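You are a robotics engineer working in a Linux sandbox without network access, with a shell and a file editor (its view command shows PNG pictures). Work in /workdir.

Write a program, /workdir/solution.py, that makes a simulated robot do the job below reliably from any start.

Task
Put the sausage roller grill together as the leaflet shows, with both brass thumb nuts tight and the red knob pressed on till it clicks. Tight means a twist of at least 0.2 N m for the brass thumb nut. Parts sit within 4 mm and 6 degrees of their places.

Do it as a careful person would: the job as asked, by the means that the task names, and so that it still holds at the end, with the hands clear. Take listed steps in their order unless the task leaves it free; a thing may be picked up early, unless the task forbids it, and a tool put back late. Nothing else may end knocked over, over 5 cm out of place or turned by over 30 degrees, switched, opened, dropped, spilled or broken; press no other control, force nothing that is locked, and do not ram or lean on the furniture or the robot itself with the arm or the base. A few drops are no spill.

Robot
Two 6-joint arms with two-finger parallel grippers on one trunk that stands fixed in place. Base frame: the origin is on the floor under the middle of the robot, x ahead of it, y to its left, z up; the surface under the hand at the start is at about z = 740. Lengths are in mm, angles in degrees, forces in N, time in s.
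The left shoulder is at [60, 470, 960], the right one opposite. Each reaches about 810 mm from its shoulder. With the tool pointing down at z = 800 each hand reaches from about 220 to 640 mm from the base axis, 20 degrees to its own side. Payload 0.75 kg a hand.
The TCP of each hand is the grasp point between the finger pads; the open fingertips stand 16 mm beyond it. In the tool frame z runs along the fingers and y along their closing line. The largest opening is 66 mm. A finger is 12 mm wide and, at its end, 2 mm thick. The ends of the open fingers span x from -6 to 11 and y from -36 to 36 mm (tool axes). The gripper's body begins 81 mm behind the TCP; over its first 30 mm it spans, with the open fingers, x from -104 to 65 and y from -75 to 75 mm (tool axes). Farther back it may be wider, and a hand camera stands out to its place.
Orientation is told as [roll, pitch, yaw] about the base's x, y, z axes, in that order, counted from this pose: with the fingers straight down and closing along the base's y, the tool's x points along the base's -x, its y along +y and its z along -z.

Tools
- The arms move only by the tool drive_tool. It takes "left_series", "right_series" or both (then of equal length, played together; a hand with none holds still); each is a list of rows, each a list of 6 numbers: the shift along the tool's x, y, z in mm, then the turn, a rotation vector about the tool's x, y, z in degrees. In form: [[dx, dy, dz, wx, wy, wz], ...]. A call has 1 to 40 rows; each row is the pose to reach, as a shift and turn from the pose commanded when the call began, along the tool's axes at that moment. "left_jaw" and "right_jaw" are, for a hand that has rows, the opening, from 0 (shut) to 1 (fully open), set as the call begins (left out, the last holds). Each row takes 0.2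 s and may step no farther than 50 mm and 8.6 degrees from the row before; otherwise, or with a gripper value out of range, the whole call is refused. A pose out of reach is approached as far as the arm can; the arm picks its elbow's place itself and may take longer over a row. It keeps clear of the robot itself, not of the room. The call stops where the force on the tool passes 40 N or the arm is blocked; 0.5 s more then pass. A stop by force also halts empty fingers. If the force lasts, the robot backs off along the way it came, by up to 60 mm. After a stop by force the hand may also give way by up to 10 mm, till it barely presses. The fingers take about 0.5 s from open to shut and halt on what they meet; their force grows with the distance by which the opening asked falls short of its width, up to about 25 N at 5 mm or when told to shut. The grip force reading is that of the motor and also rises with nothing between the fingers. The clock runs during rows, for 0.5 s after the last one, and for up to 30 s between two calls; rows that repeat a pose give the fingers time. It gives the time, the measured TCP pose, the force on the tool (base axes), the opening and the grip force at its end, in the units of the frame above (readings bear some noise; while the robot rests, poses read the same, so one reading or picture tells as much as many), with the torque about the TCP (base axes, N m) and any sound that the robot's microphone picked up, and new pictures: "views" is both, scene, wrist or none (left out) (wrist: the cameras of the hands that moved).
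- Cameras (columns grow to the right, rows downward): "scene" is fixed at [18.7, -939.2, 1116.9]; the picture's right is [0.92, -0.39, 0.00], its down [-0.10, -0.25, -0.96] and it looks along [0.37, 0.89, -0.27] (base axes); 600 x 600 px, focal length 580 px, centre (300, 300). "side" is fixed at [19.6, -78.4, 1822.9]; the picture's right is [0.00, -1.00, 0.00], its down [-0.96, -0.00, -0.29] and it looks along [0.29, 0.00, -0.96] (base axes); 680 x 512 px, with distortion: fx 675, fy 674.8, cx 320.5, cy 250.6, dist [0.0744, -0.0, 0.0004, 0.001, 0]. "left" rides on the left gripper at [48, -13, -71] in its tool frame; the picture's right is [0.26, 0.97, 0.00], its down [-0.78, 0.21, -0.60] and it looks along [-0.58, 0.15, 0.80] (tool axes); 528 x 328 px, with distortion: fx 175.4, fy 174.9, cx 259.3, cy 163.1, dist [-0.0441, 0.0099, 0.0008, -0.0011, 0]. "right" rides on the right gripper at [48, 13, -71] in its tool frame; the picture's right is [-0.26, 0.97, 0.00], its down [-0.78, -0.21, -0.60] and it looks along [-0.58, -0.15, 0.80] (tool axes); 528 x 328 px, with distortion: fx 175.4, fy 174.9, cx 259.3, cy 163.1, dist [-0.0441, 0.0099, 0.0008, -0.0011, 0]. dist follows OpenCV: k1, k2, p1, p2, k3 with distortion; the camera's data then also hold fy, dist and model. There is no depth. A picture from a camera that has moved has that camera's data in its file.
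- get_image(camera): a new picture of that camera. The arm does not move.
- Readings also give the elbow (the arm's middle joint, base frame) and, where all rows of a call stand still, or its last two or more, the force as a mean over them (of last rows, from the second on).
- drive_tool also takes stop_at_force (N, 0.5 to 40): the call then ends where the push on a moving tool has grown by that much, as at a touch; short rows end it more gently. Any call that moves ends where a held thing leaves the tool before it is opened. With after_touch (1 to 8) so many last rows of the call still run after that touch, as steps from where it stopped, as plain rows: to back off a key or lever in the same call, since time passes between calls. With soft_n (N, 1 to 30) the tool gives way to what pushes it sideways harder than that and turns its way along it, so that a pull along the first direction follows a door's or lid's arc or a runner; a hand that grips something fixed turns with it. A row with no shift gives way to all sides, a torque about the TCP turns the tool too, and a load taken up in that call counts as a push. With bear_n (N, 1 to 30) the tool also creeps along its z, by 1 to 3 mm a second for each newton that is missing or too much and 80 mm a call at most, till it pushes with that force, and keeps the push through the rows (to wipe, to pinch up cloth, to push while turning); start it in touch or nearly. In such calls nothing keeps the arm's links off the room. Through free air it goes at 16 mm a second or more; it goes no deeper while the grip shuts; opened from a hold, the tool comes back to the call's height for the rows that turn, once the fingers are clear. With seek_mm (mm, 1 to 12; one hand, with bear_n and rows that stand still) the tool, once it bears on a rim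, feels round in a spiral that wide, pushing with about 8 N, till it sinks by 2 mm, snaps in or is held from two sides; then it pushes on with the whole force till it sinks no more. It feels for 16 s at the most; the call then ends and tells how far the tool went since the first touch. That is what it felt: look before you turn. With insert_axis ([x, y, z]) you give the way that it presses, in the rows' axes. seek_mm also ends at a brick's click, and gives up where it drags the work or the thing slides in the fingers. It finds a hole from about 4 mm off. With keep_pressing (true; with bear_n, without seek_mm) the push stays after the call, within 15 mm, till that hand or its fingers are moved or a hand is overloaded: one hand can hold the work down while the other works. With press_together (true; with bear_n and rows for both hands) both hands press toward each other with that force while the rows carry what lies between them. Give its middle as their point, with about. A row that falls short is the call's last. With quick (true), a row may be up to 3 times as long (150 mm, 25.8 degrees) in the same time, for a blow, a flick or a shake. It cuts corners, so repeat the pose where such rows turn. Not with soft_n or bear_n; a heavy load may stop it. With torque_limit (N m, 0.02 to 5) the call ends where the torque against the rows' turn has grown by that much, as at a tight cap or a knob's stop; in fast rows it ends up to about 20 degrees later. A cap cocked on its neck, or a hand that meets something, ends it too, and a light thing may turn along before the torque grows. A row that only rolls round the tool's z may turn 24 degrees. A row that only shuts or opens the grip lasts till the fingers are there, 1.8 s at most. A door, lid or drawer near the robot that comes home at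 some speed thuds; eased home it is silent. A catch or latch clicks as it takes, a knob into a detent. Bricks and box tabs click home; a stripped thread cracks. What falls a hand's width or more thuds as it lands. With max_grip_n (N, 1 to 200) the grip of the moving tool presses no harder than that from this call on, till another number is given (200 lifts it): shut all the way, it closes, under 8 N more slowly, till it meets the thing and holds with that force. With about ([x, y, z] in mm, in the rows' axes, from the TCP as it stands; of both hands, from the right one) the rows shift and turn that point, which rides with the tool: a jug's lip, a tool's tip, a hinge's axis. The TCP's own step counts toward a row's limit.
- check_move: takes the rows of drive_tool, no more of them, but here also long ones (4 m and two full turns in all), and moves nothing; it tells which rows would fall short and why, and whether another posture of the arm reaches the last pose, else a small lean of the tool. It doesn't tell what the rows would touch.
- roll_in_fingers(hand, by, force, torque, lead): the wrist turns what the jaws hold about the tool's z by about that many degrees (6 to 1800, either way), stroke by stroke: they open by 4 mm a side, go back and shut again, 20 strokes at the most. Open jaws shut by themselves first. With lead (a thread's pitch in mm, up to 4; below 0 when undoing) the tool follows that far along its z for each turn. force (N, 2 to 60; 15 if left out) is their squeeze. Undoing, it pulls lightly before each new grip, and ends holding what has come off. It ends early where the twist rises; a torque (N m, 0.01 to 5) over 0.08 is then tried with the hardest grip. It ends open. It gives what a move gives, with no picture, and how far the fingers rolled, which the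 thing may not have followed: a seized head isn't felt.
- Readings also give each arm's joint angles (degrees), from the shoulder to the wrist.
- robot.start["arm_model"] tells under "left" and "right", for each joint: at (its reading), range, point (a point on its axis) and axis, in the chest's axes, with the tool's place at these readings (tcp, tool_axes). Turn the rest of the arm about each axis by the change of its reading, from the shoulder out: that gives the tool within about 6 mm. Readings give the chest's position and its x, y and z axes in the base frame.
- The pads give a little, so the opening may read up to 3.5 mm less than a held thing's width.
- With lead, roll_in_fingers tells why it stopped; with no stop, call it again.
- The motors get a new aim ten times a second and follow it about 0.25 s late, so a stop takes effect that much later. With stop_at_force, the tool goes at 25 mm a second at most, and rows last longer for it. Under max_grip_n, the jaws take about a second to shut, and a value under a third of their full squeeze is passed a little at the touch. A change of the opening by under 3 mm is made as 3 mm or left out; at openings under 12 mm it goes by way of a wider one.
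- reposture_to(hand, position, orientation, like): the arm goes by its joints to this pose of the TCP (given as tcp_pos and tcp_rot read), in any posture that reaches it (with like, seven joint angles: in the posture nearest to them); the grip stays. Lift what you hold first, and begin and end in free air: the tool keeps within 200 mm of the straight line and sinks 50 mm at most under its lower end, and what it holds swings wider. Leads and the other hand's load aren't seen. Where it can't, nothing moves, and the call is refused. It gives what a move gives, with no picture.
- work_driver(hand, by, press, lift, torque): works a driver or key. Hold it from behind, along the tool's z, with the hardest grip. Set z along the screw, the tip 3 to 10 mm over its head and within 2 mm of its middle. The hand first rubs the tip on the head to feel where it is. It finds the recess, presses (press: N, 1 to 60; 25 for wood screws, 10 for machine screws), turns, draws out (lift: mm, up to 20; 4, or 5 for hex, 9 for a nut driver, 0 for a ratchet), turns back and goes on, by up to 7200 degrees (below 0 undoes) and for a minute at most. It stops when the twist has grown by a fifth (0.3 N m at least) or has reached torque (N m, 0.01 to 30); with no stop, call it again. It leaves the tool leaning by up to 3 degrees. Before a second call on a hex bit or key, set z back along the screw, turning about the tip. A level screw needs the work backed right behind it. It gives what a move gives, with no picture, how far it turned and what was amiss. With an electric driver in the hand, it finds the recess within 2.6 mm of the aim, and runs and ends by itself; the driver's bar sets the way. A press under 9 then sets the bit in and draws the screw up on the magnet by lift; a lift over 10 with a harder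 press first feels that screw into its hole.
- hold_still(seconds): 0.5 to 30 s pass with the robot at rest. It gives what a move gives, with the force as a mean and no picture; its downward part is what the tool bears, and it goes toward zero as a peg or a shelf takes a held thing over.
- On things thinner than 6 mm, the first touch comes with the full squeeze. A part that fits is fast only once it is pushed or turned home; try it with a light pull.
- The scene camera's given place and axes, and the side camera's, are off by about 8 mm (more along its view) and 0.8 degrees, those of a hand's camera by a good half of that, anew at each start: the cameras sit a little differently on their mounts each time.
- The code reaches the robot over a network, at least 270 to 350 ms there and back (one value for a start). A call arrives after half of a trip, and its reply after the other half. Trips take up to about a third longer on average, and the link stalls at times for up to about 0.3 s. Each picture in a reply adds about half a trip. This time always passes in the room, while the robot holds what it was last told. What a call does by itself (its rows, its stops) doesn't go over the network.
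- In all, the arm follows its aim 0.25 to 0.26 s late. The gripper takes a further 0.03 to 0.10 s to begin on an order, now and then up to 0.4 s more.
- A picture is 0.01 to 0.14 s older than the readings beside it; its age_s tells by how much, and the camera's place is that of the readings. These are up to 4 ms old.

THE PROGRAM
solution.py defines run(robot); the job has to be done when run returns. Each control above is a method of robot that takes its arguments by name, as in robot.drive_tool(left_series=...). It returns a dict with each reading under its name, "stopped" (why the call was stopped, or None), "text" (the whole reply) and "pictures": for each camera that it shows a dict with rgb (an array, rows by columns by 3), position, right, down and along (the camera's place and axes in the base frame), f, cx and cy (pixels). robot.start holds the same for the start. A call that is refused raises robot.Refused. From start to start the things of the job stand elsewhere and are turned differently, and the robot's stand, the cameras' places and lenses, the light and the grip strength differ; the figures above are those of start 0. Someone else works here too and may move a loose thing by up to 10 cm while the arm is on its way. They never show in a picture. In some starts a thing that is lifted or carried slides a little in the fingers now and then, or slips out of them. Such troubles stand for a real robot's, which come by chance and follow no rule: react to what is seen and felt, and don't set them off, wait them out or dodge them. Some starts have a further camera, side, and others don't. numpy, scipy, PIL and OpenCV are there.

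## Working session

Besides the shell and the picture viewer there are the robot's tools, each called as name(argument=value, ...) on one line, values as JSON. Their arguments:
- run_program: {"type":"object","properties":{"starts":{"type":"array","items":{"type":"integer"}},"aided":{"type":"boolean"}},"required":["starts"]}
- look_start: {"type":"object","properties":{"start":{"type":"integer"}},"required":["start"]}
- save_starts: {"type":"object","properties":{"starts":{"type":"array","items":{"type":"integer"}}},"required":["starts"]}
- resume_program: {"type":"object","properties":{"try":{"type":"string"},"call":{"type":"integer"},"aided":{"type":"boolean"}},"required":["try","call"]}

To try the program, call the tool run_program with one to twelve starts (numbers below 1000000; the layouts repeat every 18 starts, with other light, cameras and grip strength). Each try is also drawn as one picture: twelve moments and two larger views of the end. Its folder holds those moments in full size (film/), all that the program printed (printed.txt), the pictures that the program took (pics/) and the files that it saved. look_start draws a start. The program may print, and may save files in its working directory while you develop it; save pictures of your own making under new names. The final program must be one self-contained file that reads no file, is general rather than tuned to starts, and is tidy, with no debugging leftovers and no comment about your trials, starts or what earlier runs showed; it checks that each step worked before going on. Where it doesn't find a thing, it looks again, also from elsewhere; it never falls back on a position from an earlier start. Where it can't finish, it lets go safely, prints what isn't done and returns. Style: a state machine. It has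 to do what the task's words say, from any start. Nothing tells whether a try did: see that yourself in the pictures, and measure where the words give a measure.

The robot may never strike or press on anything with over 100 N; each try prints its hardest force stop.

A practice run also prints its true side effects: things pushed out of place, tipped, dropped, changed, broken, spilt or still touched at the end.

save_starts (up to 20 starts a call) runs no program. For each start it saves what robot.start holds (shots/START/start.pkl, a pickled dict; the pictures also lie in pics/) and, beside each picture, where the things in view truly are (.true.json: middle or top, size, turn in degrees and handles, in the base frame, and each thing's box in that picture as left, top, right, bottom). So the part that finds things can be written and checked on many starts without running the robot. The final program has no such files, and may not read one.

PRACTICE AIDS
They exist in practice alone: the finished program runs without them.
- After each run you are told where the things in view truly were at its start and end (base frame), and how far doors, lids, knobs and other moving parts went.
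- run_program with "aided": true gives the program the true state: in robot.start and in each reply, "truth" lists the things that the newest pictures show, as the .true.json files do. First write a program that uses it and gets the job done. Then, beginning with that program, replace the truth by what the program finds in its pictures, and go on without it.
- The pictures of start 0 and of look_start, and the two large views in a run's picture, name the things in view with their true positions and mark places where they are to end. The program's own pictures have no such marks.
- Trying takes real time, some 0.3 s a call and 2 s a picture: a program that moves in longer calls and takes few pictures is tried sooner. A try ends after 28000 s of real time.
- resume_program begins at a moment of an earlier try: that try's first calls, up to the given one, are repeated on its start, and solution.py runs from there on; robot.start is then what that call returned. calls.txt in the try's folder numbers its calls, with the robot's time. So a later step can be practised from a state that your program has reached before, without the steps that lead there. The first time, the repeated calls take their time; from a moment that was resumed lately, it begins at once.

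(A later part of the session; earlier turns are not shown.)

run_program(starts=[33,19,27,28])

```text
start 33: the program ran to its end; ended at 282 s after 155 calls; force stops 0; side effects: grill bar is still touched; picture: runs/023_start33/film.png
truly, at the start (base frame, mm): roller grill body middle [470.0, -111.0, 818.0], turned -90.0 degrees; grease pan middle [498.0, -345.0, 762.0], turned -90.0 degrees; steel roller middle [345.0, 165.0, 774.0], turned -90.0 degrees; steel roller middle [403.0, 165.0, 774.0], turned -90.0 degrees; steel roller middle [461.0, 165.0, 774.0], turned -90.0 degrees; steel roller middle [519.0, 165.0, 774.0], turned -90.0 degrees; steel roller middle [577.0, 165.0, 774.0], turned -90.0 degrees; black keeper bar middle [500.0, -462.0, 757.0], turned -90.0 degrees; black keeper bar middle [500.0, -512.0, 757.0], turned -90.0 degrees; brass thumb nut middle [306.0, -206.0, 760.0], turned -54.0 degrees; brass thumb nut middle [339.0, -498.0, 760.0], turned -157.0 degrees; red heat knob middle [320.0, -426.0, 763.0], turned -163.0 degrees; roller cradle middle [460.0, 165.0, 764.0], turned -90.0 degrees; blue prep board middle [460.0, -110.0, 746.0], turned -90.0 degrees
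truly, at the end (base frame, mm): roller grill body middle [470.0, -111.0, 818.0], turned -90.0 degrees; grease pan middle [498.0, -345.0, 762.0], turned -90.0 degrees; steel roller middle [345.0, 165.0, 774.0], turned -90.0 degrees; steel roller middle [403.0, 165.0, 774.0], turned -90.0 degrees; steel roller middle [461.0, 165.0, 774.0], turned -90.0 degrees; steel roller middle [519.0, 165.0, 774.0], turned -90.0 degrees; steel roller middle [577.0, 165.0, 774.0], turned -90.0 degrees; black keeper bar middle [469.0, 6.0, 873.0], turned 90.0 degrees; black keeper bar middle [500.0, -512.0, 757.0], turned -90.0 degrees; brass thumb nut middle [306.0, -206.0, 760.0], turned -54.0 degrees; brass thumb nut middle [339.0, -498.0, 760.0], turned -157.0 degrees; red heat knob middle [320.0, -426.0, 763.0], turned -163.0 degrees; blue prep board middle [460.0, -110.0, 746.0], turned -90.0 degrees; roller cradle middle [460.0, 165.0, 764.0], turned -90.0 degrees; roller grill leaflet middle [741.0, -72.0, 873.0], turned -88.0 degrees
Trouble: done

start 19: the program ran to its end; ended at 335 s after 188 calls; force stops 0; side effects: grill bar is still touched; picture: runs/023_start19/film.png
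truly, at the start (base frame, mm): roller grill body middle [520.0, -61.0, 818.0], turned -90.0 degrees; grease pan middle [548.0, -295.0, 762.0], turned -90.0 degrees; steel roller middle [395.0, 215.0, 774.0], turned -90.0 degrees; steel roller middle [453.0, 215.0, 774.0], turned -90.0 degrees; steel roller middle [511.0, 215.0, 774.0], turned -90.0 degrees; steel roller middle [569.0, 215.0, 774.0], turned -90.0 degrees; steel roller middle [627.0, 215.0, 774.0], turned -90.0 degrees; black keeper bar middle [550.0, -412.0, 757.0], turned -90.0 degrees; black keeper bar middle [550.0, -462.0, 757.0], turned -90.0 degrees; brass thumb nut middle [362.0, -126.0, 760.0], turned 179.0 degrees; brass thumb nut middle [366.0, -383.0, 760.0], turned -99.0 degrees; red heat knob middle [370.0, -442.0, 763.0], turned -14.0 degrees; roller cradle middle [510.0, 215.0, 764.0], turned -90.0 degrees; blue prep board middle [510.0, -60.0, 746.0], turned -90.0 degrees
truly, at the end (base frame, mm): roller grill body middle [520.0, -60.0, 818.0], turned -90.0 degrees; grease pan middle [548.0, -295.0, 762.0], turned -90.0 degrees; steel roller middle [395.0, 215.0, 774.0], turned -90.0 degrees; steel roller middle [453.0, 215.0, 774.0], turned -90.0 degrees; steel roller middle [511.0, 215.0, 774.0], turned -90.0 degrees; steel roller middle [569.0, 215.0, 774.0], turned -90.0 degrees; steel roller middle [627.0, 215.0, 774.0], turned -90.0 degrees; black keeper bar middle [518.0, 57.0, 883.0], turned 90.0 degrees; black keeper bar middle [550.0, -462.0, 757.0], turned -90.0 degrees; brass thumb nut middle [362.0, -126.0, 760.0], turned 179.0 degrees; brass thumb nut middle [366.0, -383.0, 760.0], turned -99.0 degrees; red heat knob middle [370.0, -442.0, 763.0], turned -14.0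 degrees; blue prep board middle [510.0, -60.0, 746.0], turned -90.0 degrees; roller cradle middle [510.0, 215.0, 764.0], turned -90.0 degrees; roller grill leaflet middle [809.0, -49.0, 873.0], turned -87.0 degrees
Trouble: done

start 27: the program ran to its end; ended at 73 s after 33 calls; force stops 0; side effects: none; picture: runs/023_start27/film.png
truly, at the start (base frame, mm): roller grill body middle [520.0, -11.0, 818.0], turned -90.0 degrees; grease pan middle [548.0, -245.0, 762.0], turned -90.0 degrees; steel roller middle [395.0, 265.0, 774.0], turned -90.0 degrees; steel roller middle [453.0, 265.0, 774.0], turned -90.0 degrees; steel roller middle [511.0, 265.0, 774.0], turned -90.0 degrees; steel roller middle [569.0, 265.0, 774.0], turned -90.0 degrees; steel roller middle [627.0, 265.0, 774.0], turned -90.0 degrees; black keeper bar middle [550.0, -362.0, 757.0], turned -90.0 degrees; black keeper bar middle [550.0, -412.0, 757.0], turned -90.0 degrees; brass thumb nut middle [377.0, -103.0, 760.0], turned -84.0 degrees; brass thumb nut middle [374.0, -342.0, 760.0], turned -152.0 degrees; red heat knob middle [407.0, -406.0, 763.0], turned -86.0 degrees; roller cradle middle [510.0, 265.0, 764.0], turned -90.0 degrees; blue prep board middle [510.0, -10.0, 746.0], turned -90.0 degrees
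truly, at the end (base frame, mm): roller grill body middle [520.0, -11.0, 818.0], turned -90.0 degrees; grease pan middle [548.0, -245.0, 762.0], turned -90.0 degrees; steel roller middle [395.0, 265.0, 774.0], turned -90.0 degrees; steel roller middle [453.0, 265.0, 774.0], turned -90.0 degrees; steel roller middle [511.0, 265.0, 774.0], turned -90.0 degrees; steel roller middle [569.0, 265.0, 774.0], turned -90.0 degrees; steel roller middle [627.0, 265.0, 774.0], turned -90.0 degrees; black keeper bar middle [550.0, -362.0, 757.0], turned -90.0 degrees; black keeper bar middle [550.0, -412.0, 757.0], turned -90.0 degrees; brass thumb nut middle [377.0, -103.0, 760.0], turned -84.0 degrees; brass thumb nut middle [374.0, -342.0, 760.0], turned -152.0 degrees; red heat knob middle [407.0, -406.0, 763.0], turned -86.0 degrees; blue prep board middle [510.0, -10.0, 746.0], turned -90.0 degrees; roller cradle middle [510.0, 265.0, 764.0], turned -90.0 degrees; roller grill leaflet middle [812.0, 13.0, 873.0], turned -92.0 degrees
Trouble: no way was found to bring the bar to its place

start 28: the program ran to its end; ended at 282 s after 149 calls; force stops 0; side effects: grill bar is still touched; picture: runs/023_start28/film.png
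truly, at the start (base frame, mm): roller grill body middle [533.0, -95.0, 818.0], turned 80.0 degrees; grease pan middle [549.0, -346.0, 762.0], turned -90.0 degrees; steel roller middle [392.0, 163.0, 774.0], turned -90.0 degrees; steel roller middle [450.0, 163.0, 774.0], turned -90.0 degrees; steel roller middle [508.0, 164.0, 774.0], turned -90.0 degrees; steel roller middle [566.0, 164.0, 774.0], turned -90.0 degrees; steel roller middle [624.0, 165.0, 774.0], turned -90.0 degrees; black keeper bar middle [552.0, -463.0, 757.0], turned -90.0 degrees; black keeper bar middle [553.0, -513.0, 757.0], turned -90.0 degrees; brass thumb nut middle [381.0, 9.0, 760.0], turned 5.0 degrees; brass thumb nut middle [405.0, -506.0, 760.0], turned -64.0 degrees; red heat knob middle [390.0, -377.0, 763.0], turned 43.0 degrees; roller cradle middle [507.0, 164.0, 764.0], turned -90.0 degrees; blue prep board middle [509.0, -111.0, 746.0], turned -90.0 degrees
truly, at the end (base frame, mm): roller grill body middle [533.0, -95.0, 818.0], turned 80.0 degrees; grease pan middle [549.0, -346.0, 762.0], turned -90.0 degrees; steel roller middle [392.0, 163.0, 774.0], turned -90.0 degrees; steel roller middle [450.0, 163.0, 774.0], turned -90.0 degrees; steel roller middle [508.0, 164.0, 774.0], turned -90.0 degrees; steel roller middle [566.0, 164.0, 774.0], turned -90.0 degrees; steel roller middle [624.0, 165.0, 774.0], turned -90.0 degrees; black keeper bar middle [513.0, -211.0, 881.0], turned -100.0 degrees; black keeper bar middle [553.0, -513.0, 757.0], turned -90.0 degrees; brass thumb nut middle [381.0, 9.0, 760.0], turned 5.0 degrees; brass thumb nut middle [405.0, -506.0, 760.0], turned -64.0 degrees; red heat knob middle [390.0, -377.0, 763.0], turned 43.0 degrees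; blue prep board middle [509.0, -111.0, 746.0], turned -90.0 degrees; roller grill leaflet middle [811.0, -118.0, 873.0], turned -89.0 degrees; roller cradle middle [507.0, 164.0, 764.0], turned -90.0 degrees
Trouble: done
```

```bash
cd /workdir; for d in runs/023*; do echo $d; grep "plan\|TRIAL\|body\|stopped" $d/log.txt | cut -c1-130; done
```

```text
runs/023_start19
plan [('r', 10, [5.0, 0.0, 18.0]), ('r', 10, [5.0, 0.0, 18.0])]
plan [('l', 10, [-15.0, 0.0, 18.0]), ('l', 10, [-15.0, 0.0, 18.0])]
plan [('l', 20, [-1.0, 0.0, 19.0]), ('l', 20, [-1.0, 0.0, 19.0])]
body 136.75
body 78.25
TRIAL 0 [-0. -0.  0.] 4 [-1.   1.1  0.1] -> [-0.3 -0.7 -5.5] -12.3 [ 3.5 -2.3  2.6] IN
TRIAL 1 [-0. -0.  0.] 2 [-0.2 -0.1  4.1] -> [-0.3  0.3 -8.4] -11.8 [ 4.7 -5.7  1.9] IN
TRIAL 2 [-0. -0.  0.] 4 [-0.5 -0.7  3. ] -> [-0.4 -1.1 -9. ] -8.9 [-2.2  2.1 -0.2] IN
TRIAL 0 [ 0. -0.  0.] 1 [-0.4 -0.1  4.5] -> [ 0.2 -0.1 -3.8] -3.9 [ 2.5 -2.   2.8] IN
TRIAL 1 [ 0. -0.  0.] 2 [-0.3 -0.1  1.9] -> [  0.3   0.5 -12.9] -14.3 [ 2.2 -3.1  0.9] IN
TRIAL 2 [ 0. -0.  0.] 3 [-0.1 -0.4  4.7] -> [-0.4  0.7 -9.3] -10.8 [-3.6  4.3 -3.8] IN
TRIAL 0 [0.6 0.8 0. ] 4 [2.2 0.4 6. ] -> [-0.1 -0.1 -9. ] -9.8 [-0.4  0.6  2.1] IN
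TRIAL 1 [0.6 0.8 0. ] 1 [0.3 0.5 3.3] -> [ 0.2  0.8 -7.2] -7.6 [-6.3  6.2 -0.8] IN
TRIAL 2 [0.6 0.8 0. ] 1 [0.9 0.9 4.5] -> [ 1.6 -0.6 -6.7] -5.7 [ 0.3 -0.2  0.6] IN
TRIAL 0 [ 0.9 -0.3  0. ] 2 [ 1.  -0.4  4. ] -> [ 0.9 -0.9 -6.5] -5.9 [ 2.3 -1.8  2.1] IN
TRIAL 1 [ 0.9 -0.3  0. ] 4 [ 0.8 -0.2  1.9] -> [ 0.7 -0.7 -1. ] -0.0 [  8.2 -10.    0.9] out
TRIAL 2 [ 0.9 -0.3  0. ] 4 [-0.2  1.5  3.9] -> [ 0.9 -0.9 -9.2] -10.3 [-0.1 -1.   0.8] IN
TRIAL 0 [-0.4  0.9  0. ] 4 [-0.6  0.6  2.1] -> [ 0.4  0.4 -6.1] -6.7 [ 1.4 -2.5  2.5] IN
TRIAL 1 [-0.4  0.9  0. ] 4 [ 0.1 -0.1  2.8] -> [  0.4   0.8 -12.3] -7.5 [ 8.4 -9.4  4.8] IN
TRIAL 2 [-0.4  0.9  0. ] 4 [-1.3 -0.   3.4] -> [ 0.1  1.1 -6.2] -7.1 [-5.6  5.3  1.6] IN
TRIAL 0 [-0.9  0.5  0. ] 3 [-1.   0.8  2.5] -> [0.1 0.9 2.9] -6.7 [-1.5  1.5  4.4] out
TRIAL 1 [-0.9  0.5  0. ] 4 [ 0.9 -0.8  4.1] -> [2.6 2.4 2.6] -11.5 [ 3.3 -3.4  3.4] out
TRIAL 2 [-0.9  0.5  0. ] 4 [1.6 1.5 2.8] -> [ 1.6  0.5 -0.3] -8.3 [ 3.5 -3.6  4.3] out
runs/023_start27
runs/023_start28
plan [('r', 0, [3.0, 0.0, 18.0]), ('r', 0, [3.0, 0.0, 18.0])]
body 155.25
body 164.5
TRIAL 0 [-0. -0.  0.] 4 [-0.6  0.4  3.2] -> [ 0.4  0.7 -5.4] -8.4 [ 1.4 -0.5  3.4] IN
TRIAL 1 [-0. -0.  0.] 2 [0.2 0.1 2.9] -> [ 0.5  0.6 -7.5] -8.1 [3.2 1.8 2.5] IN
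TRIAL 2 [-0. -0.  0.] 2 [-0.4 -0.2  4.7] -> [ 0.4  0.4 -8.5] -7.5 [-2.3 -2.1  0.8] IN
TRIAL 0 [ 0. -0.  0.] 1 [ 0.4 -0.2  4. ] -> [-1.   0.  -2.1] -2.7 [1.5 1.2 2.5] out
TRIAL 1 [ 0. -0.  0.] 3 [0.1 0.  1.7] -> [ 0.7  0.5 -7.7] -7.1 [-2.2 -1.5  1.3] IN
TRIAL 2 [ 0. -0.  0.] 2 [0.5 0.2 3.2] -> [ 0.9  0.7 -9.5] -7.9 [-0.8 -0.2  1.1] IN
TRIAL 0 [0.6 0.8 0. ] 2 [0.6 0.6 4. ] -> [ 0.8  0.4 -9.8] -5.5 [5.3 3.2 3.9] IN
TRIAL 1 [0.6 0.8 0. ] 3 [0.1 1.  3.2] -> [ 1.   0.8 -8.6] -8.0 [-0.2 -1.1  0.9] IN
TRIAL 2 [0.6 0.8 0. ] 4 [1.8 0.4 1.5] -> [ 0.7  1.1 -7.3] -5.9 [-1.9 -1.7  0.6] IN
TRIAL 0 [ 0.9 -0.3  0. ] 4 [1.6 0.  1.5] -> [ 0.7 -0.8 -5. ] -5.3 [1.8 1.1 3.2] IN
TRIAL 1 [ 0.9 -0.3  0. ] 4 [1.1 0.7 2.1] -> [-0.7 -0.8 -6.9] -11.7 [ 0.1 -1.4  1.4] IN
TRIAL 2 [ 0.9 -0.3  0. ] 4 [0.1 1.3 3.1] -> [ 0.9 -0.5 -6. ] -3.7 [-5.6 -4.9 -1.5] IN
TRIAL 0 [-0.4  0.9  0. ] 4 [0.  1.7 1.4] -> [ 1.2  1.7 -3.1] -8.4 [-3.3 -1.8  2.8] out
TRIAL 1 [-0.4  0.9  0. ] 2 [-0.3  0.5  3.4] -> [ 0.7  0.8 -3.7] -9.5 [2.4 0.5 3.3] IN
TRIAL 2 [-0.4  0.9  0. ] 3 [-0.2  0.7  2.8] -> [ 1.1  0.9 -9.6] -8.5 [3.3 1.6 2.5] IN
TRIAL 0 [-0.9  0.5  0. ] 1 [-1.   1.   3.9] -> [-1.6 -1.1  1.6] -2.7 [1.2 0.1 8.8] out
TRIAL 1 [-0.9  0.5  0. ] 3 [-0.6  0.8  3.2] -> [-0.6 -0.3 -6.9] -9.0 [0.1 1.7 1. ] IN
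TRIAL 2 [-0.9  0.5  0. ] 4 [-0.9  0.6  3.6] -> [-0.7  0.1 -6.1] -4.7 [-2.3 -1.3  0.3] IN
runs/023_start33
plan [('r', 20, [27.0, 0.0, 17.0]), ('r', 20, [27.0, 0.0, 17.0])]
body 120.25
body 182.25
TRIAL 0 [-0. -0.  0.] 4 [-0.1  0.3  3.3] -> [ 2.7  1.5 -0.8] -1.2 [0.6 1.7 4.8] out
TRIAL 1 [-0. -0.  0.] 4 [-0.4 -0.2  1.6] -> [ -0.8  -1.  -11.2] -14.0 [4.2 7.3 1.8] IN
TRIAL 2 [-0. -0.  0.] 4 [-0.4  0.5  4.3] -> [ -0.4  -0.5 -11. ] -10.1 [3.  5.2 1.2] IN
TRIAL 0 [ 0. -0.  0.] 4 [-0.7 -1.  -1.6] -> [-0.7 -1.  -0. ] -0.3 [ 6.4 10.9 -1.1] out
TRIAL 1 [ 0. -0.  0.] 4 [0.7 1.  1.8] -> [-1.4 -0.5 -7.8] -7.9 [11.5 17.2 -0.2] IN
TRIAL 2 [ 0. -0.  0.] 4 [-0.1  0.7  4.1] -> [-0.9 -0.7 -8.6] -9.9 [-4.5 -4.8 -0.5] IN
TRIAL 0 [0.6 0.8 0. ] 0 [0.7 1.  2.6] -> [ 1.   1.7 -0.7] -1.5 [0.6 3.6 8.4] out
TRIAL 1 [0.6 0.8 0. ] 3 [0.7 1.4 3.7] -> [ 0.   0.4 -8.8] -10.0 [-1.7 -2.1 -0.5] IN
TRIAL 2 [0.6 0.8 0. ] 4 [-0.2 -0.5  1.8] -> [ 0.3  1.  -8.4] -11.1 [2.2 4.2 2.5] IN
TRIAL 0 [ 0.9 -0.3  0. ] 4 [ 0.3 -0.4  2.4] -> [ 0.6  1.3 -2.8] -2.3 [-3.1 -3.4  4. ] out
TRIAL 1 [ 0.9 -0.3  0. ] 4 [-0.8 -0.7 -2.5] -> [ -1.1  -0.6 -10.6] -11.8 [4.2 6.2 1.4] IN
TRIAL 2 [ 0.9 -0.3  0. ] 4 [0.2 1.1 5.8] -> [ 5.4  1.2 -0.1] -0.6 [ 8.5 13.8  8.8] out
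TRIAL 0 [-0.4  0.9  0. ] 4 [0.5 0.4 4.7] -> [1.3 3.  0.6] -0.9 [ 4.1  6.8 12.1] out
TRIAL 1 [-0.4  0.9  0. ] 2 [-0.2  1.   3.1] -> [ -1.   -0.9 -13.6] -14.7 [5.  7.  0.3] IN
TRIAL 2 [-0.4  0.9  0. ] 1 [-0.   1.1  4.5] -> [ -0.1  -0.8 -12.1] -11.1 [ 0.6 -0.2 -0.3] IN
TRIAL 0 [-0.9  0.5  0. ] 4 [-0.6  0.6  4.1] -> [-0.6 -0.  -9.5] -8.7 [1.  2.8 2.9] IN
TRIAL 1 [-0.9  0.5  0. ] 4 [-1.9  0.4  4. ] -> [ -0.7  -0.8 -10.1] -10.1 [-1.4 -1.4  1.5] IN
TRIAL 2 [-0.9  0.5  0. ] 2 [-0.9  0.4  3.3] -> [ -1.2  -1.  -11.4] -13.2 [ 1.1 -1.  -2.7] IN
```

```bash
cd /workdir; ls; wc -l src/*.py dev/*.py
```

```text
__pycache__
dev
lst.py
mont.py
pics
runs
shots
solution.py
src
start0
tmp
zoom.py
   106 src/a_geometry.py
   129 src/b_shapes.py
   197 src/c_picture.py
   161 src/d_parts.py
   186 src/e_arm.py
   295 src/f_world.py
   115 src/g_cell.py
   173 src/h_plan.py
    80 src/i_handling.py
   151 src/j_fitting.py
    97 src/k_machine.py
    24 dev/ba0.py
    41 dev/base0.py
    44 dev/cal1.py
    56 dev/cal2.py
    31 dev/em.py
    66 dev/env.py
    56 dev/fing.py
    22 dev/fr.py
    24 dev/kin.py
    85 dev/parts.py
     9 dev/plot.py
    24 dev/t1.py
    18 dev/t10.py
    24 dev/t11.py
     7 dev/t2.py
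    33 dev/t3.py
    24 dev/t4.py
    27 dev/t5.py
    27 dev/t6.py
    38 dev/t7.py
    10 dev/t8.py
    17 dev/t9.py
  2397 total
```

```bash
cd /workdir; cat src/a_geometry.py src/b_shapes.py src/c_picture.py
```

```text
"""Puts the sausage roller grill together: pan, five rollers, two keeper bars, two thumb nuts, knob.

The hand cameras match edge models of the parts to every picture. One filter keeps the poses of the
parts and the errors of the arms, so all moves are planned in true coordinates. Units: mm and degrees.
"""
import collections
import functools
import itertools
import operator
import re

import cv2
import numpy as np
from scipy.spatial import ConvexHull
from scipy.spatial.transform import Rotation

# ---------------------------------------------------------------- geometry

X, Y, Z = np.eye(3)
DOWN = np.diag([-1.0, 1.0, -1.0])
RAD = np.pi / 180


def unit(v):
    v = np.asarray(v, float)
    return v / np.maximum(np.linalg.norm(v, axis=-1, keepdims=True), 1e-12)


def norm(v):
    return float(np.linalg.norm(v))


def turn(vector):
    """The rotation matrix of a rotation vector."""
    return cv2.Rodrigues(np.asarray(vector, float) * RAD)[0]


def turn_vector(rotation):
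    return Rotation.from_matrix(rotation[:3, :3]).as_rotvec(degrees=True)


def frame(position=(0, 0, 0), rotation=None):
    pose = np.eye(4)
    pose[:3, 3] = position
    if rotation is not None:
        pose[:3, :3] = rotation
    return pose


def flat(x, y, z, yaw=0.0):
    return frame((x, y, z), turn(yaw * Z))


def inverse(pose):
    return frame(-pose[:3, :3].T @ pose[:3, 3], pose[:3, :3].T)


def apply(pose, points):
    return np.asarray(points, float) @ pose[:3, :3].T + pose[:3, 3]


def shifted(pose, shift):
    return frame(pose[:3, 3] + shift, pose[:3, :3])


def nudged(pose, twist):
    """The pose after a shift and a turn about its own origin, both along the outer axes."""
    return frame(pose[:3, 3] + twist[:3], turn(twist[3:]) @ pose[:3, :3])


def difference(pose, start):
    """The twist with which nudged() takes start to pose."""
    return np.r_[pose[:3, 3] - start[:3, 3], turn_vector(pose[:3, :3] @ start[:3, :3].T)]


def yaw_of(pose):
    return float(np.degrees(np.arctan2(pose[1, 0], pose[0, 0])))


def heading(angle):
    return np.array([np.cos(angle * RAD), np.sin(angle * RAD), 0.0])


def wrap(angle):
    return (angle + 180) % 360 - 180


def angle_between(a, b):
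    return float(np.degrees(np.arccos(np.clip(unit(a) @ unit(b), -1, 1))))


def swing(a, b):
    """The least rotation that takes direction a to direction b."""
    axis = np.cross(a, b)
    return turn((unit(axis) if norm(axis) > 1e-9 else across(a)[0]) * angle_between(a, b))


def across(axis):
    """Two unit vectors at right angles to the axis and to each other."""
    first = unit(np.cross(X if abs(unit(axis)[0]) < 0.9 else Y, axis))
    return first, np.cross(unit(axis), first)


def pointing(yaw, tilt=0.0, azimuth=0.0):
    """A tool that points down with some yaw, and then leans so that its tip swings toward an azimuth."""
    return turn(tilt * heading(azimuth - 90)) @ turn(yaw * Z) @ DOWN


# ---------------------------------------------------------------- shapes

NOTHING, STEEL, BLUE, BLACK, BRASS, RED, WOOD, INK = range(8)
COLOURS = np.array([[140, 140, 140], [150, 150, 150], [70, 112, 160], [42, 42, 44], [170, 130, 35],
                    [170, 45, 55], [115, 82, 48], [14, 14, 14]], float)
BORDER, DARK_LINE = 0, 1
FAR = 30.0


class Shape:
    """Convex solids, and the edges, rods and printed marks that a camera can see on them."""

    def __init__(self):
        self.solids, self.curves, self.rods, self.skin = [], [], [], []

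    def solid(self, corners, material):
        corners = np.asarray(corners, float)
        hull = ConvexHull(corners)
        planes = np.unique(hull.equations.round(7), axis=0)
        for a, b in {tuple(sorted(pair)) for face in hull.simplices for pair in itertools.combinations(face, 2)}:
            self.skin.append(np.linspace(corners[a], corners[b], min(int(norm(corners[b] - corners[a]) / 5), 40) + 2))
        middle = (corners.min(0) + corners.max(0)) / 2
        self.skin.append(corners.mean(0)[None])
        self.solids.append((planes, material, middle, np.linalg.norm(corners - middle, axis=1).max()))

    def line(self, a, b, kind=BORDER, inside=NOTHING, step=1.5):
        a, b = np.asarray(a, float), np.asarray(b, float)
        count = max(1, int(norm(b - a) / step + 0.37))
        share = (np.arange(count)[:, None] + 0.5) / count
        self.curves.append((a + share * (b - a), np.tile((b - a) / count, (count, 1)), kind, inside))

    def loop(self, corners, inside=NOTHING):
        for a, b in zip(corners, np.roll(corners, -1, axis=0)):
            self.line(a, b, inside=inside)

    def ring(self, centre, axis, radius, inside=NOTHING, count=32):
        u, v = across(axis)
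        angle = np.arange(count)[:, None] * 2 * np.pi / count
        along = (v * np.cos(angle) - u * np.sin(angle)) * radius * 2 * np.pi / count
        self.curves.append((centre + radius * (u * np.cos(angle) + v * np.sin(angle)), along, BORDER, inside))

    def prism(self, base, shift, material, edges=True):
        base = np.asarray(base, float)
        self.solid(np.r_[base, base + shift], material)
        if edges:
            self.loop(base)
            self.loop(base + shift)
            for corner in base:
                self.line(corner, corner + shift)

    def box(self, xs, ys, zs, material, edges=True):
        base = [(xs[0], ys[0], zs[0]), (xs[1], ys[0], zs[0]), (xs[1], ys[1], zs[0]), (xs[0], ys[1], zs[0])]
        self.prism(base, (zs[1] - zs[0]) * Z, material, edges)

    def rod(self, a, b, radius, material, rings=(True, True)):
        a, b = np.asarray(a, float), np.asarray(b, float)
        u, v = across(b - a)
        angle = np.arange(16)[:, None] * np.pi / 8
        self.prism(a + radius * (u * np.cos(angle) + v * np.sin(angle)), b - a, material, edges=False)
        self.rods.append((a, b, radius))
        for end in itertools.compress((a, b), rings):
            self.ring(end, b - a, radius, count=48 if radius > 10 else 16)

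    def finish(self):
        self.points = np.concatenate([c[0] for c in self.curves])
        self.steps = np.concatenate([c[1] for c in self.curves])
        self.kinds = np.concatenate([np.full(len(c[0]), c[2]) for c in self.curves])
        self.insides = np.concatenate([np.full(len(c[0]), c[3]) for c in self.curves])
        skin = np.concatenate(self.skin)
        self.skin = skin[np.unique((skin / 2).round(), axis=0, return_index=True)[1]]
        self.low, self.high = skin.min(0), skin.max(0)
        return self

    def gap(self, points):
        """How near the nearest of the points comes, up to FAR; below zero where one lies inside."""
        points = points[((points > self.low - FAR) & (points < self.high + FAR)).all(1)]
        if not len(points):
            return FAR
        return min(FAR, *((points @ planes[:, :3].T + planes[:, 3]).max(1).min() for planes, *_ in self.solids))

    def gap_to_box(self, point):
        return norm(point - np.clip(point, self.low, self.high))

    def outline(self, eye):
        """Points on all edges as seen from the eye, their steps, kinds and the colour to their left."""
        points, steps = [self.points], [self.steps]
        for a, b, radius in self.rods:
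            axis = unit(b - a)
            toward = eye - a - axis * ((eye - a) @ axis)
            near = min(radius / max(norm(toward), 1e-6), 1.0)
            count = max(1, int(norm(b - a) / 1.5 + 0.37))
            share = (np.arange(count)[:, None] + 0.5) / count
            for side in (-1, 1):
                out = near * unit(toward) + side * np.sqrt(1 - near ** 2) * np.cross(axis, unit(toward))
                points.append(a + share * (b - a) + radius * out)
                steps.append(np.tile((b - a) / count, (count, 1)))
        points, steps = np.concatenate(points), np.concatenate(steps)
        more = np.zeros(len(points) - len(self.points), int)
        return points, steps, np.r_[self.kinds, more], np.r_[self.insides, more]

    def cast(self, eye, rays):
        """How many ray lengths each ray goes until it meets the shape, and the material there."""
        depth, material = np.full(len(rays), np.inf), np.zeros(len(rays), int)
        lengths = (rays ** 2).sum(1)
        for planes, stuff, middle, radius in self.solids:
            offset = middle - eye
            close = np.flatnonzero(offset @ offset - (rays @ offset) ** 2 / lengths < radius ** 2)
            if not len(close):
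                continue
            slope = rays[close] @ planes[:, :3].T
            slope[slope == 0] = 1e-12
            reach = -(planes[:, :3] @ eye + planes[:, 3]) / slope
            enter = np.where(slope < 0, reach, -np.inf).max(1)
            leave = np.where(slope > 0, reach, np.inf).min(1)
            hit = (enter < leave) & (enter > 0) & (enter < depth[close])
            depth[close[hit]], material[close[hit]] = enter[hit], stuff
        return depth, material


def gap_between(these, those):
    """The least gap, up to FAR, between two lists of (shape, pose) pairs."""
    least = FAR
    for (first, first_pose), (second, second_pose) in itertools.product(these, those):
        relative = inverse(second_pose) @ first_pose
        if second.gap_to_box(apply(relative, (first.low + first.high) / 2)) < norm(first.high - first.low) / 2 + least:
            least = min(least, second.gap(apply(relative, first.skin)), first.gap(apply(inverse(relative), second.skin)))
    return least


# ---------------------------------------------------------------- pictures and edge matching

OPPONENT = np.array([[1 / 3, 1 / 3, 1 / 3], [-1, 0, 1], [-0.5, 1, -0.5]])
OPPONENT_SPREAD = np.array([0.55, 0.16, 0.12])
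PEAKS = 4


class Picture:
    """One picture, its lens and the camera pose that came with it."""

    def __init__(self, data):
        self.rgb = np.asarray(data["rgb"], np.float32)[..., :3]
        self.height, self.width = self.rgb.shape[:2]
        self.focal = np.array([data["f"], data.get("fy", data["f"])], float)
        self.centre = np.array([data["cx"], data["cy"]], float) - 0.5
        self.dist = np.array(data.get("dist", np.zeros(5)), float)
        left, _, right = np.linalg.svd(np.c_[data["right"], data["down"], data["along"]])
        self.given = frame(data["position"], left @ right)
        level = self.rgb.mean(2)
        grey = (np.ptp(self.rgb, axis=2) < 0.25 * level) & (level > 50) & (self.rgb.max(2) < 245)
        if grey.sum() > 2000:
            cast = np.median(self.rgb[grey] / level[grey, None], axis=0)
            self.rgb = self.rgb / cast.astype(np.float32)
        smooth = cv2.GaussianBlur(self.rgb @ OPPONENT.T.astype(np.float32), (0, 0), 0.7)
        self.level = cv2.GaussianBlur(smooth[..., 0], (0, 0), 2.5) + 15
        self.opponent = smooth
        self.slope = [cv2.Sobel(smooth, cv2.CV_32F, dx, 1 - dx, ksize=3, scale=1 / 8) / self.level[..., None]
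                      for dx in (1, 0)]

    def project(self, points):
        """The pixels of points given in the camera's frame."""
        x, y = (points[..., :2] / np.maximum(points[..., 2:], 1e-3)).T
        k1, k2, p1, p2, k3 = self.dist
        r2 = np.minimum(x * x + y * y, 9.0)
        gain = 1 + r2 * (k1 + r2 * (k2 + r2 * k3))
        bent = np.array([x * gain + 2 * p1 * x * y + p2 * (r2 + 2 * x * x),
                         y * gain + 2 * p2 * x * y + p1 * (r2 + 2 * y * y)]).T
        return bent * self.focal + self.centre

    def rays(self, pixels):
        """The directions of pixels in the camera's frame."""
        pixels = np.atleast_2d(pixels).astype(float)
        rays = np.c_[(pixels - self.centre) / self.focal, np.ones(len(pixels))]
        for _ in range(8):
            rays[:, :2] += (pixels - self.project(rays)) / self.focal
        return rays

    def shows(self, pixels, border=3):
        return ((pixels > border) & (pixels < [self.width - 1 - border, self.height - 1 - border])).all(-1)

    def looks_like(self, material):
        """Which pixels could show a material."""
        level = self.opponent[..., 0]
        tint = self.opponent[..., 1:] / (level[..., None] + 15) / [0.25, 0.1]
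        coloured = np.array([BLUE, BRASS, RED, WOOD])
        strength = tint @ unit(COLOURS[coloured] @ OPPONENT[1:].T / [0.25, 0.1]).T
        if material in coloured:
            return (coloured[strength.argmax(-1)] == material) & (strength.max(-1) > (0.9 if material == BLUE else 1.3))
        board = level[strength[..., 0] > 2]
        board = np.median(board) if len(board) > 500 else 0.8 * np.median(level)
        if material == BLACK:
            return (level < 0.95 * board) & (strength.max(-1) < 1.6)
        return (level > 0.75 * board) & (strength.max(-1) < 1.1)

    def beyond_board(self):
        """One for the pixels that do not lie well inside the outline of the board's blue."""
        blue = cv2.morphologyEx(self.looks_like(BLUE).astype(np.uint8), cv2.MORPH_OPEN, np.ones((3, 3)))
        _, labels, stats, _ = cv2.connectedComponentsWithStats(blue)
        areas, inside = np.r_[0, stats[1:, cv2.CC_STAT_AREA]], np.zeros(blue.shape, np.float32)
        for label in np.flatnonzero(areas > max(150, areas.max() / 8)):
            cv2.fillConvexPoly(inside, cv2.convexHull(cv2.findNonZero((labels == label).astype(np.uint8))), 1)
        return 1 - cv2.erode(inside, np.ones((9, 9)))

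    @staticmethod
    def read(image, pixels):
        return cv2.remap(image, pixels.astype(np.float32), None, cv2.INTER_LINEAR, borderMode=cv2.BORDER_REPLICATE)


def cast_all(things, eye, rays):
    """Depth, material and index of the first of the (shape, pose) pairs that each ray meets."""
    depth, material, owner = np.full(len(rays), np.inf), np.zeros(len(rays), int), np.full(len(rays), -1)
    for index, (shape, pose) in enumerate(things):
        local = inverse(pose)
        near, stuff = shape.cast(apply(local, eye), rays @ local[:3, :3].T)
        nearer = near < depth
        depth[nearer], material[nearer], owner[nearer] = near[nearer], stuff[nearer], index
    return depth, material, owner


class Edges:
    """The model edges that a camera should see, each with the picture's edges that lie near it."""

    def __init__(self, picture, camera, things, wanted, spacing=4.0):
        eye, view = camera[:3, 3], inverse(camera)
        rows = []
        for index in wanted:
            shape, pose = things[index]
            points, steps, kinds, insides = shape.outline(apply(inverse(pose), eye))
            points, steps = apply(pose, points), steps @ pose[:3, :3].T
            local = apply(view, points)
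            pixels = picture.project(local)
            along = picture.project(local + 0.01 * steps @ view[:3, :3].T) * 100 - pixels * 100
            length = np.linalg.norm(along, axis=1)
            keep = (local[:, 2] > 8) & picture.shows(pixels) & (length > 0.05)
            keep &= (np.diff(np.cumsum(np.minimum(length, spacing) * keep) // spacing, prepend=0) > 0) | (kinds > 0)
            rows.append((points[keep], pixels[keep], unit(along[keep]), kinds[keep], insides[keep],
                         np.full(keep.sum(), index), np.flatnonzero(keep)))
        points, pixels, along, kinds, insides, owner, number = (np.concatenate(c) for c in zip(*rows))
        normals = np.c_[-along[:, 1], along[:, 0]]
        count = len(points)
        beside = picture.rays(np.r_[pixels + 1.2 * normals, pixels - 1.2 * normals]) @ camera[:3, :3].T
        depth, material, _ = cast_all(things, eye, np.r_[points - eye, beside])
        distance = np.linalg.norm(points - eye, axis=1)
        keep = (1 - depth[:count]) * distance < 0.6
        ahead, behind = material[count:2 * count], np.where(insides > 0, insides, material[2 * count:])
        self.points, self.pixels, self.normals = points[keep], pixels[keep], normals[keep]
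        self.owner, self.number = owner[keep], number[keep]
        local = apply(view, self.points)
        moved = picture.project(local[:, None] + 0.01 * view[:3, :3].T[None]) if len(local) else np.zeros((0, 3, 2))
        self.gain = ((moved - self.pixels[:, None]) * self.normals[:, None]).sum(2) * 100
        self.kinds, self.ahead, self.behind = kinds[keep], ahead[keep], behind[keep]

    def search(self, picture, reach):
        """Looks across each model edge for changes of the colours that should meet there."""
        kinds, ahead, behind = self.kinds, self.ahead, self.behind
        ticks = np.arange(-reach - 1, reach + 1.1, 0.5)
        spots = self.pixels[:, None] + ticks[None, :, None] * self.normals[:, None]
        slope_x, slope_y = (picture.read(slope, spots) for slope in picture.slope)
        nx, ny = self.normals[:, 0, None, None], self.normals[:, 1, None, None]
        over, along = slope_x * nx + slope_y * ny, slope_y * nx - slope_x * ny
        first, second = COLOURS[ahead] @ OPPONENT.T, COLOURS[behind] @ OPPONENT.T
        change = (first - second) / ((first[:, :1] + second[:, :1]) / 2 + 15)
        change[(np.minimum(ahead, behind) == NOTHING) & (np.maximum(ahead, behind) != BLACK), 0] = 0
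        contrast = np.linalg.norm(change / OPPONENT_SPREAD, axis=1)
        self.telling = contrast > 1.1
        blend = change / OPPONENT_SPREAD ** 2 / np.maximum(contrast, 1e-6)[:, None] ** 2
        signed = (np.einsum("ntc,nc->nt", over, blend) - 0.6 * np.abs(np.einsum("ntc,nc->nt", along, blend))) / 0.12
        plain = (np.hypot(over[..., 0], 0.5 * over[..., 1]) - 0.6 * np.hypot(along[..., 0], 0.5 * along[..., 1])) / 0.05
        response = np.where(self.telling[:, None], signed, plain)
        dark = kinds == DARK_LINE
        if dark.any():
            grey = picture.read(picture.opponent[..., 0], spots[dark])
            sides = np.minimum(np.roll(grey, 6, axis=1), np.roll(grey, -6, axis=1))
            depth = cv2.GaussianBlur(grey, (7, 1), 2.0, sigmaY=0)
            valley = (depth <= np.roll(depth, 1, axis=1)) & (depth < np.roll(depth, -1, axis=1))
            response[dark] = np.where(valley, (sides - grey) / (sides + 15) / 0.15, 0)
        left, middle, right = response[:, :-2], response[:, 1:-1], response[:, 2:]
        height = np.where((middle >= left) & (middle > right) & (middle > 0.12), middle, 0)
        height *= picture.shows(spots[:, 1:-1], 1)
        border = (np.minimum(ahead, behind) == NOTHING) & (np.maximum(ahead, behind) == BLUE)
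        if reach > 6 and border.any():
            height[border] *= picture.read(picture.beyond_board, spots[border, 1:-1])
        exact = ticks[1:-1] + 0.25 * (right - left) / np.maximum(2 * middle - left - right, 1e-6)
        if dark.any():
            left, middle, right = depth[:, :-2], depth[:, 1:-1], depth[:, 2:]
            exact[dark] = ticks[1:-1] + 0.25 * (left - right) / np.maximum(left + right - 2 * middle, 1e-6)
        rank = np.argsort(-np.tanh(height) + np.abs(ticks[1:-1]) * 0.3 / reach * (height > 0), axis=1)[:, :PEAKS]
        self.strengths = np.tanh(np.take_along_axis(height, rank, 1)) ** 2
        self.offsets = np.take_along_axis(exact, rank, 1) * (self.strengths > 0)
        self.telling |= dark

    def jacobian(self, pivot):
        """Pixels across each edge for a twist of its point about the pivot."""
        return np.c_[self.gain, np.cross(self.points - pivot, self.gain) * RAD]

    def weigh(self, shifts, blur):
        """For edges shifted by so many pixels: the weight of each match, its offset and its score."""
        fit = self.strengths * np.exp(-0.5 * ((self.offsets - shifts[..., None]) / blur) ** 2)
        total = fit.sum(-1)
        return total / (total + 0.15), (fit * self.offsets).sum(-1) / (total + 1e-9), np.log1p(total / 0.3)

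    def solve(self, jacobian, mean, covariance, blurs, starts=1, noise=2.5, rows=None):
        """The parameters that lay the model's edges best on the picture's, and the information gained."""
        worth = np.where(self.telling, 1.0, 0.6) / noise ** 2 * (1 if rows is None else rows)
        prior = np.linalg.inv(covariance)
        spread = np.random.default_rng(0).standard_normal((starts, len(mean))) @ np.linalg.cholesky(covariance).T
        guesses = (mean + spread) * (np.arange(starts) > 0)[:, None]
        for step, blur in enumerate(blurs):
            weight, offset, score = self.weigh(guesses @ jacobian.T, blur)
            if step >= len(blurs) // 3 and len(guesses) > 6:
                best = np.argsort(-self.merit(score, worth, guesses - mean, prior))[:max(6, len(guesses) // 2)]
                guesses, weight, offset = guesses[best], weight[best], offset[best]
            weight = weight * worth / max(1.0, blur / 1.5)
            gained = np.einsum("hn,ni->hin", weight, jacobian) @ jacobian
            pull = (weight * offset) @ jacobian + prior @ mean
            guesses = np.linalg.solve(gained + prior, pull[..., None])[..., 0]
        weight, _, score = self.weigh(guesses @ jacobian.T, blurs[-1])
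        best = int(np.argmax(self.merit(score, worth, guesses - mean, prior)))
        self.weight = weight[best]
        return guesses[best], gained[best]

    @staticmethod
    def merit(score, worth, away, prior):
        return score @ worth - 0.5 * ((away @ prior) * away).sum(1)
```

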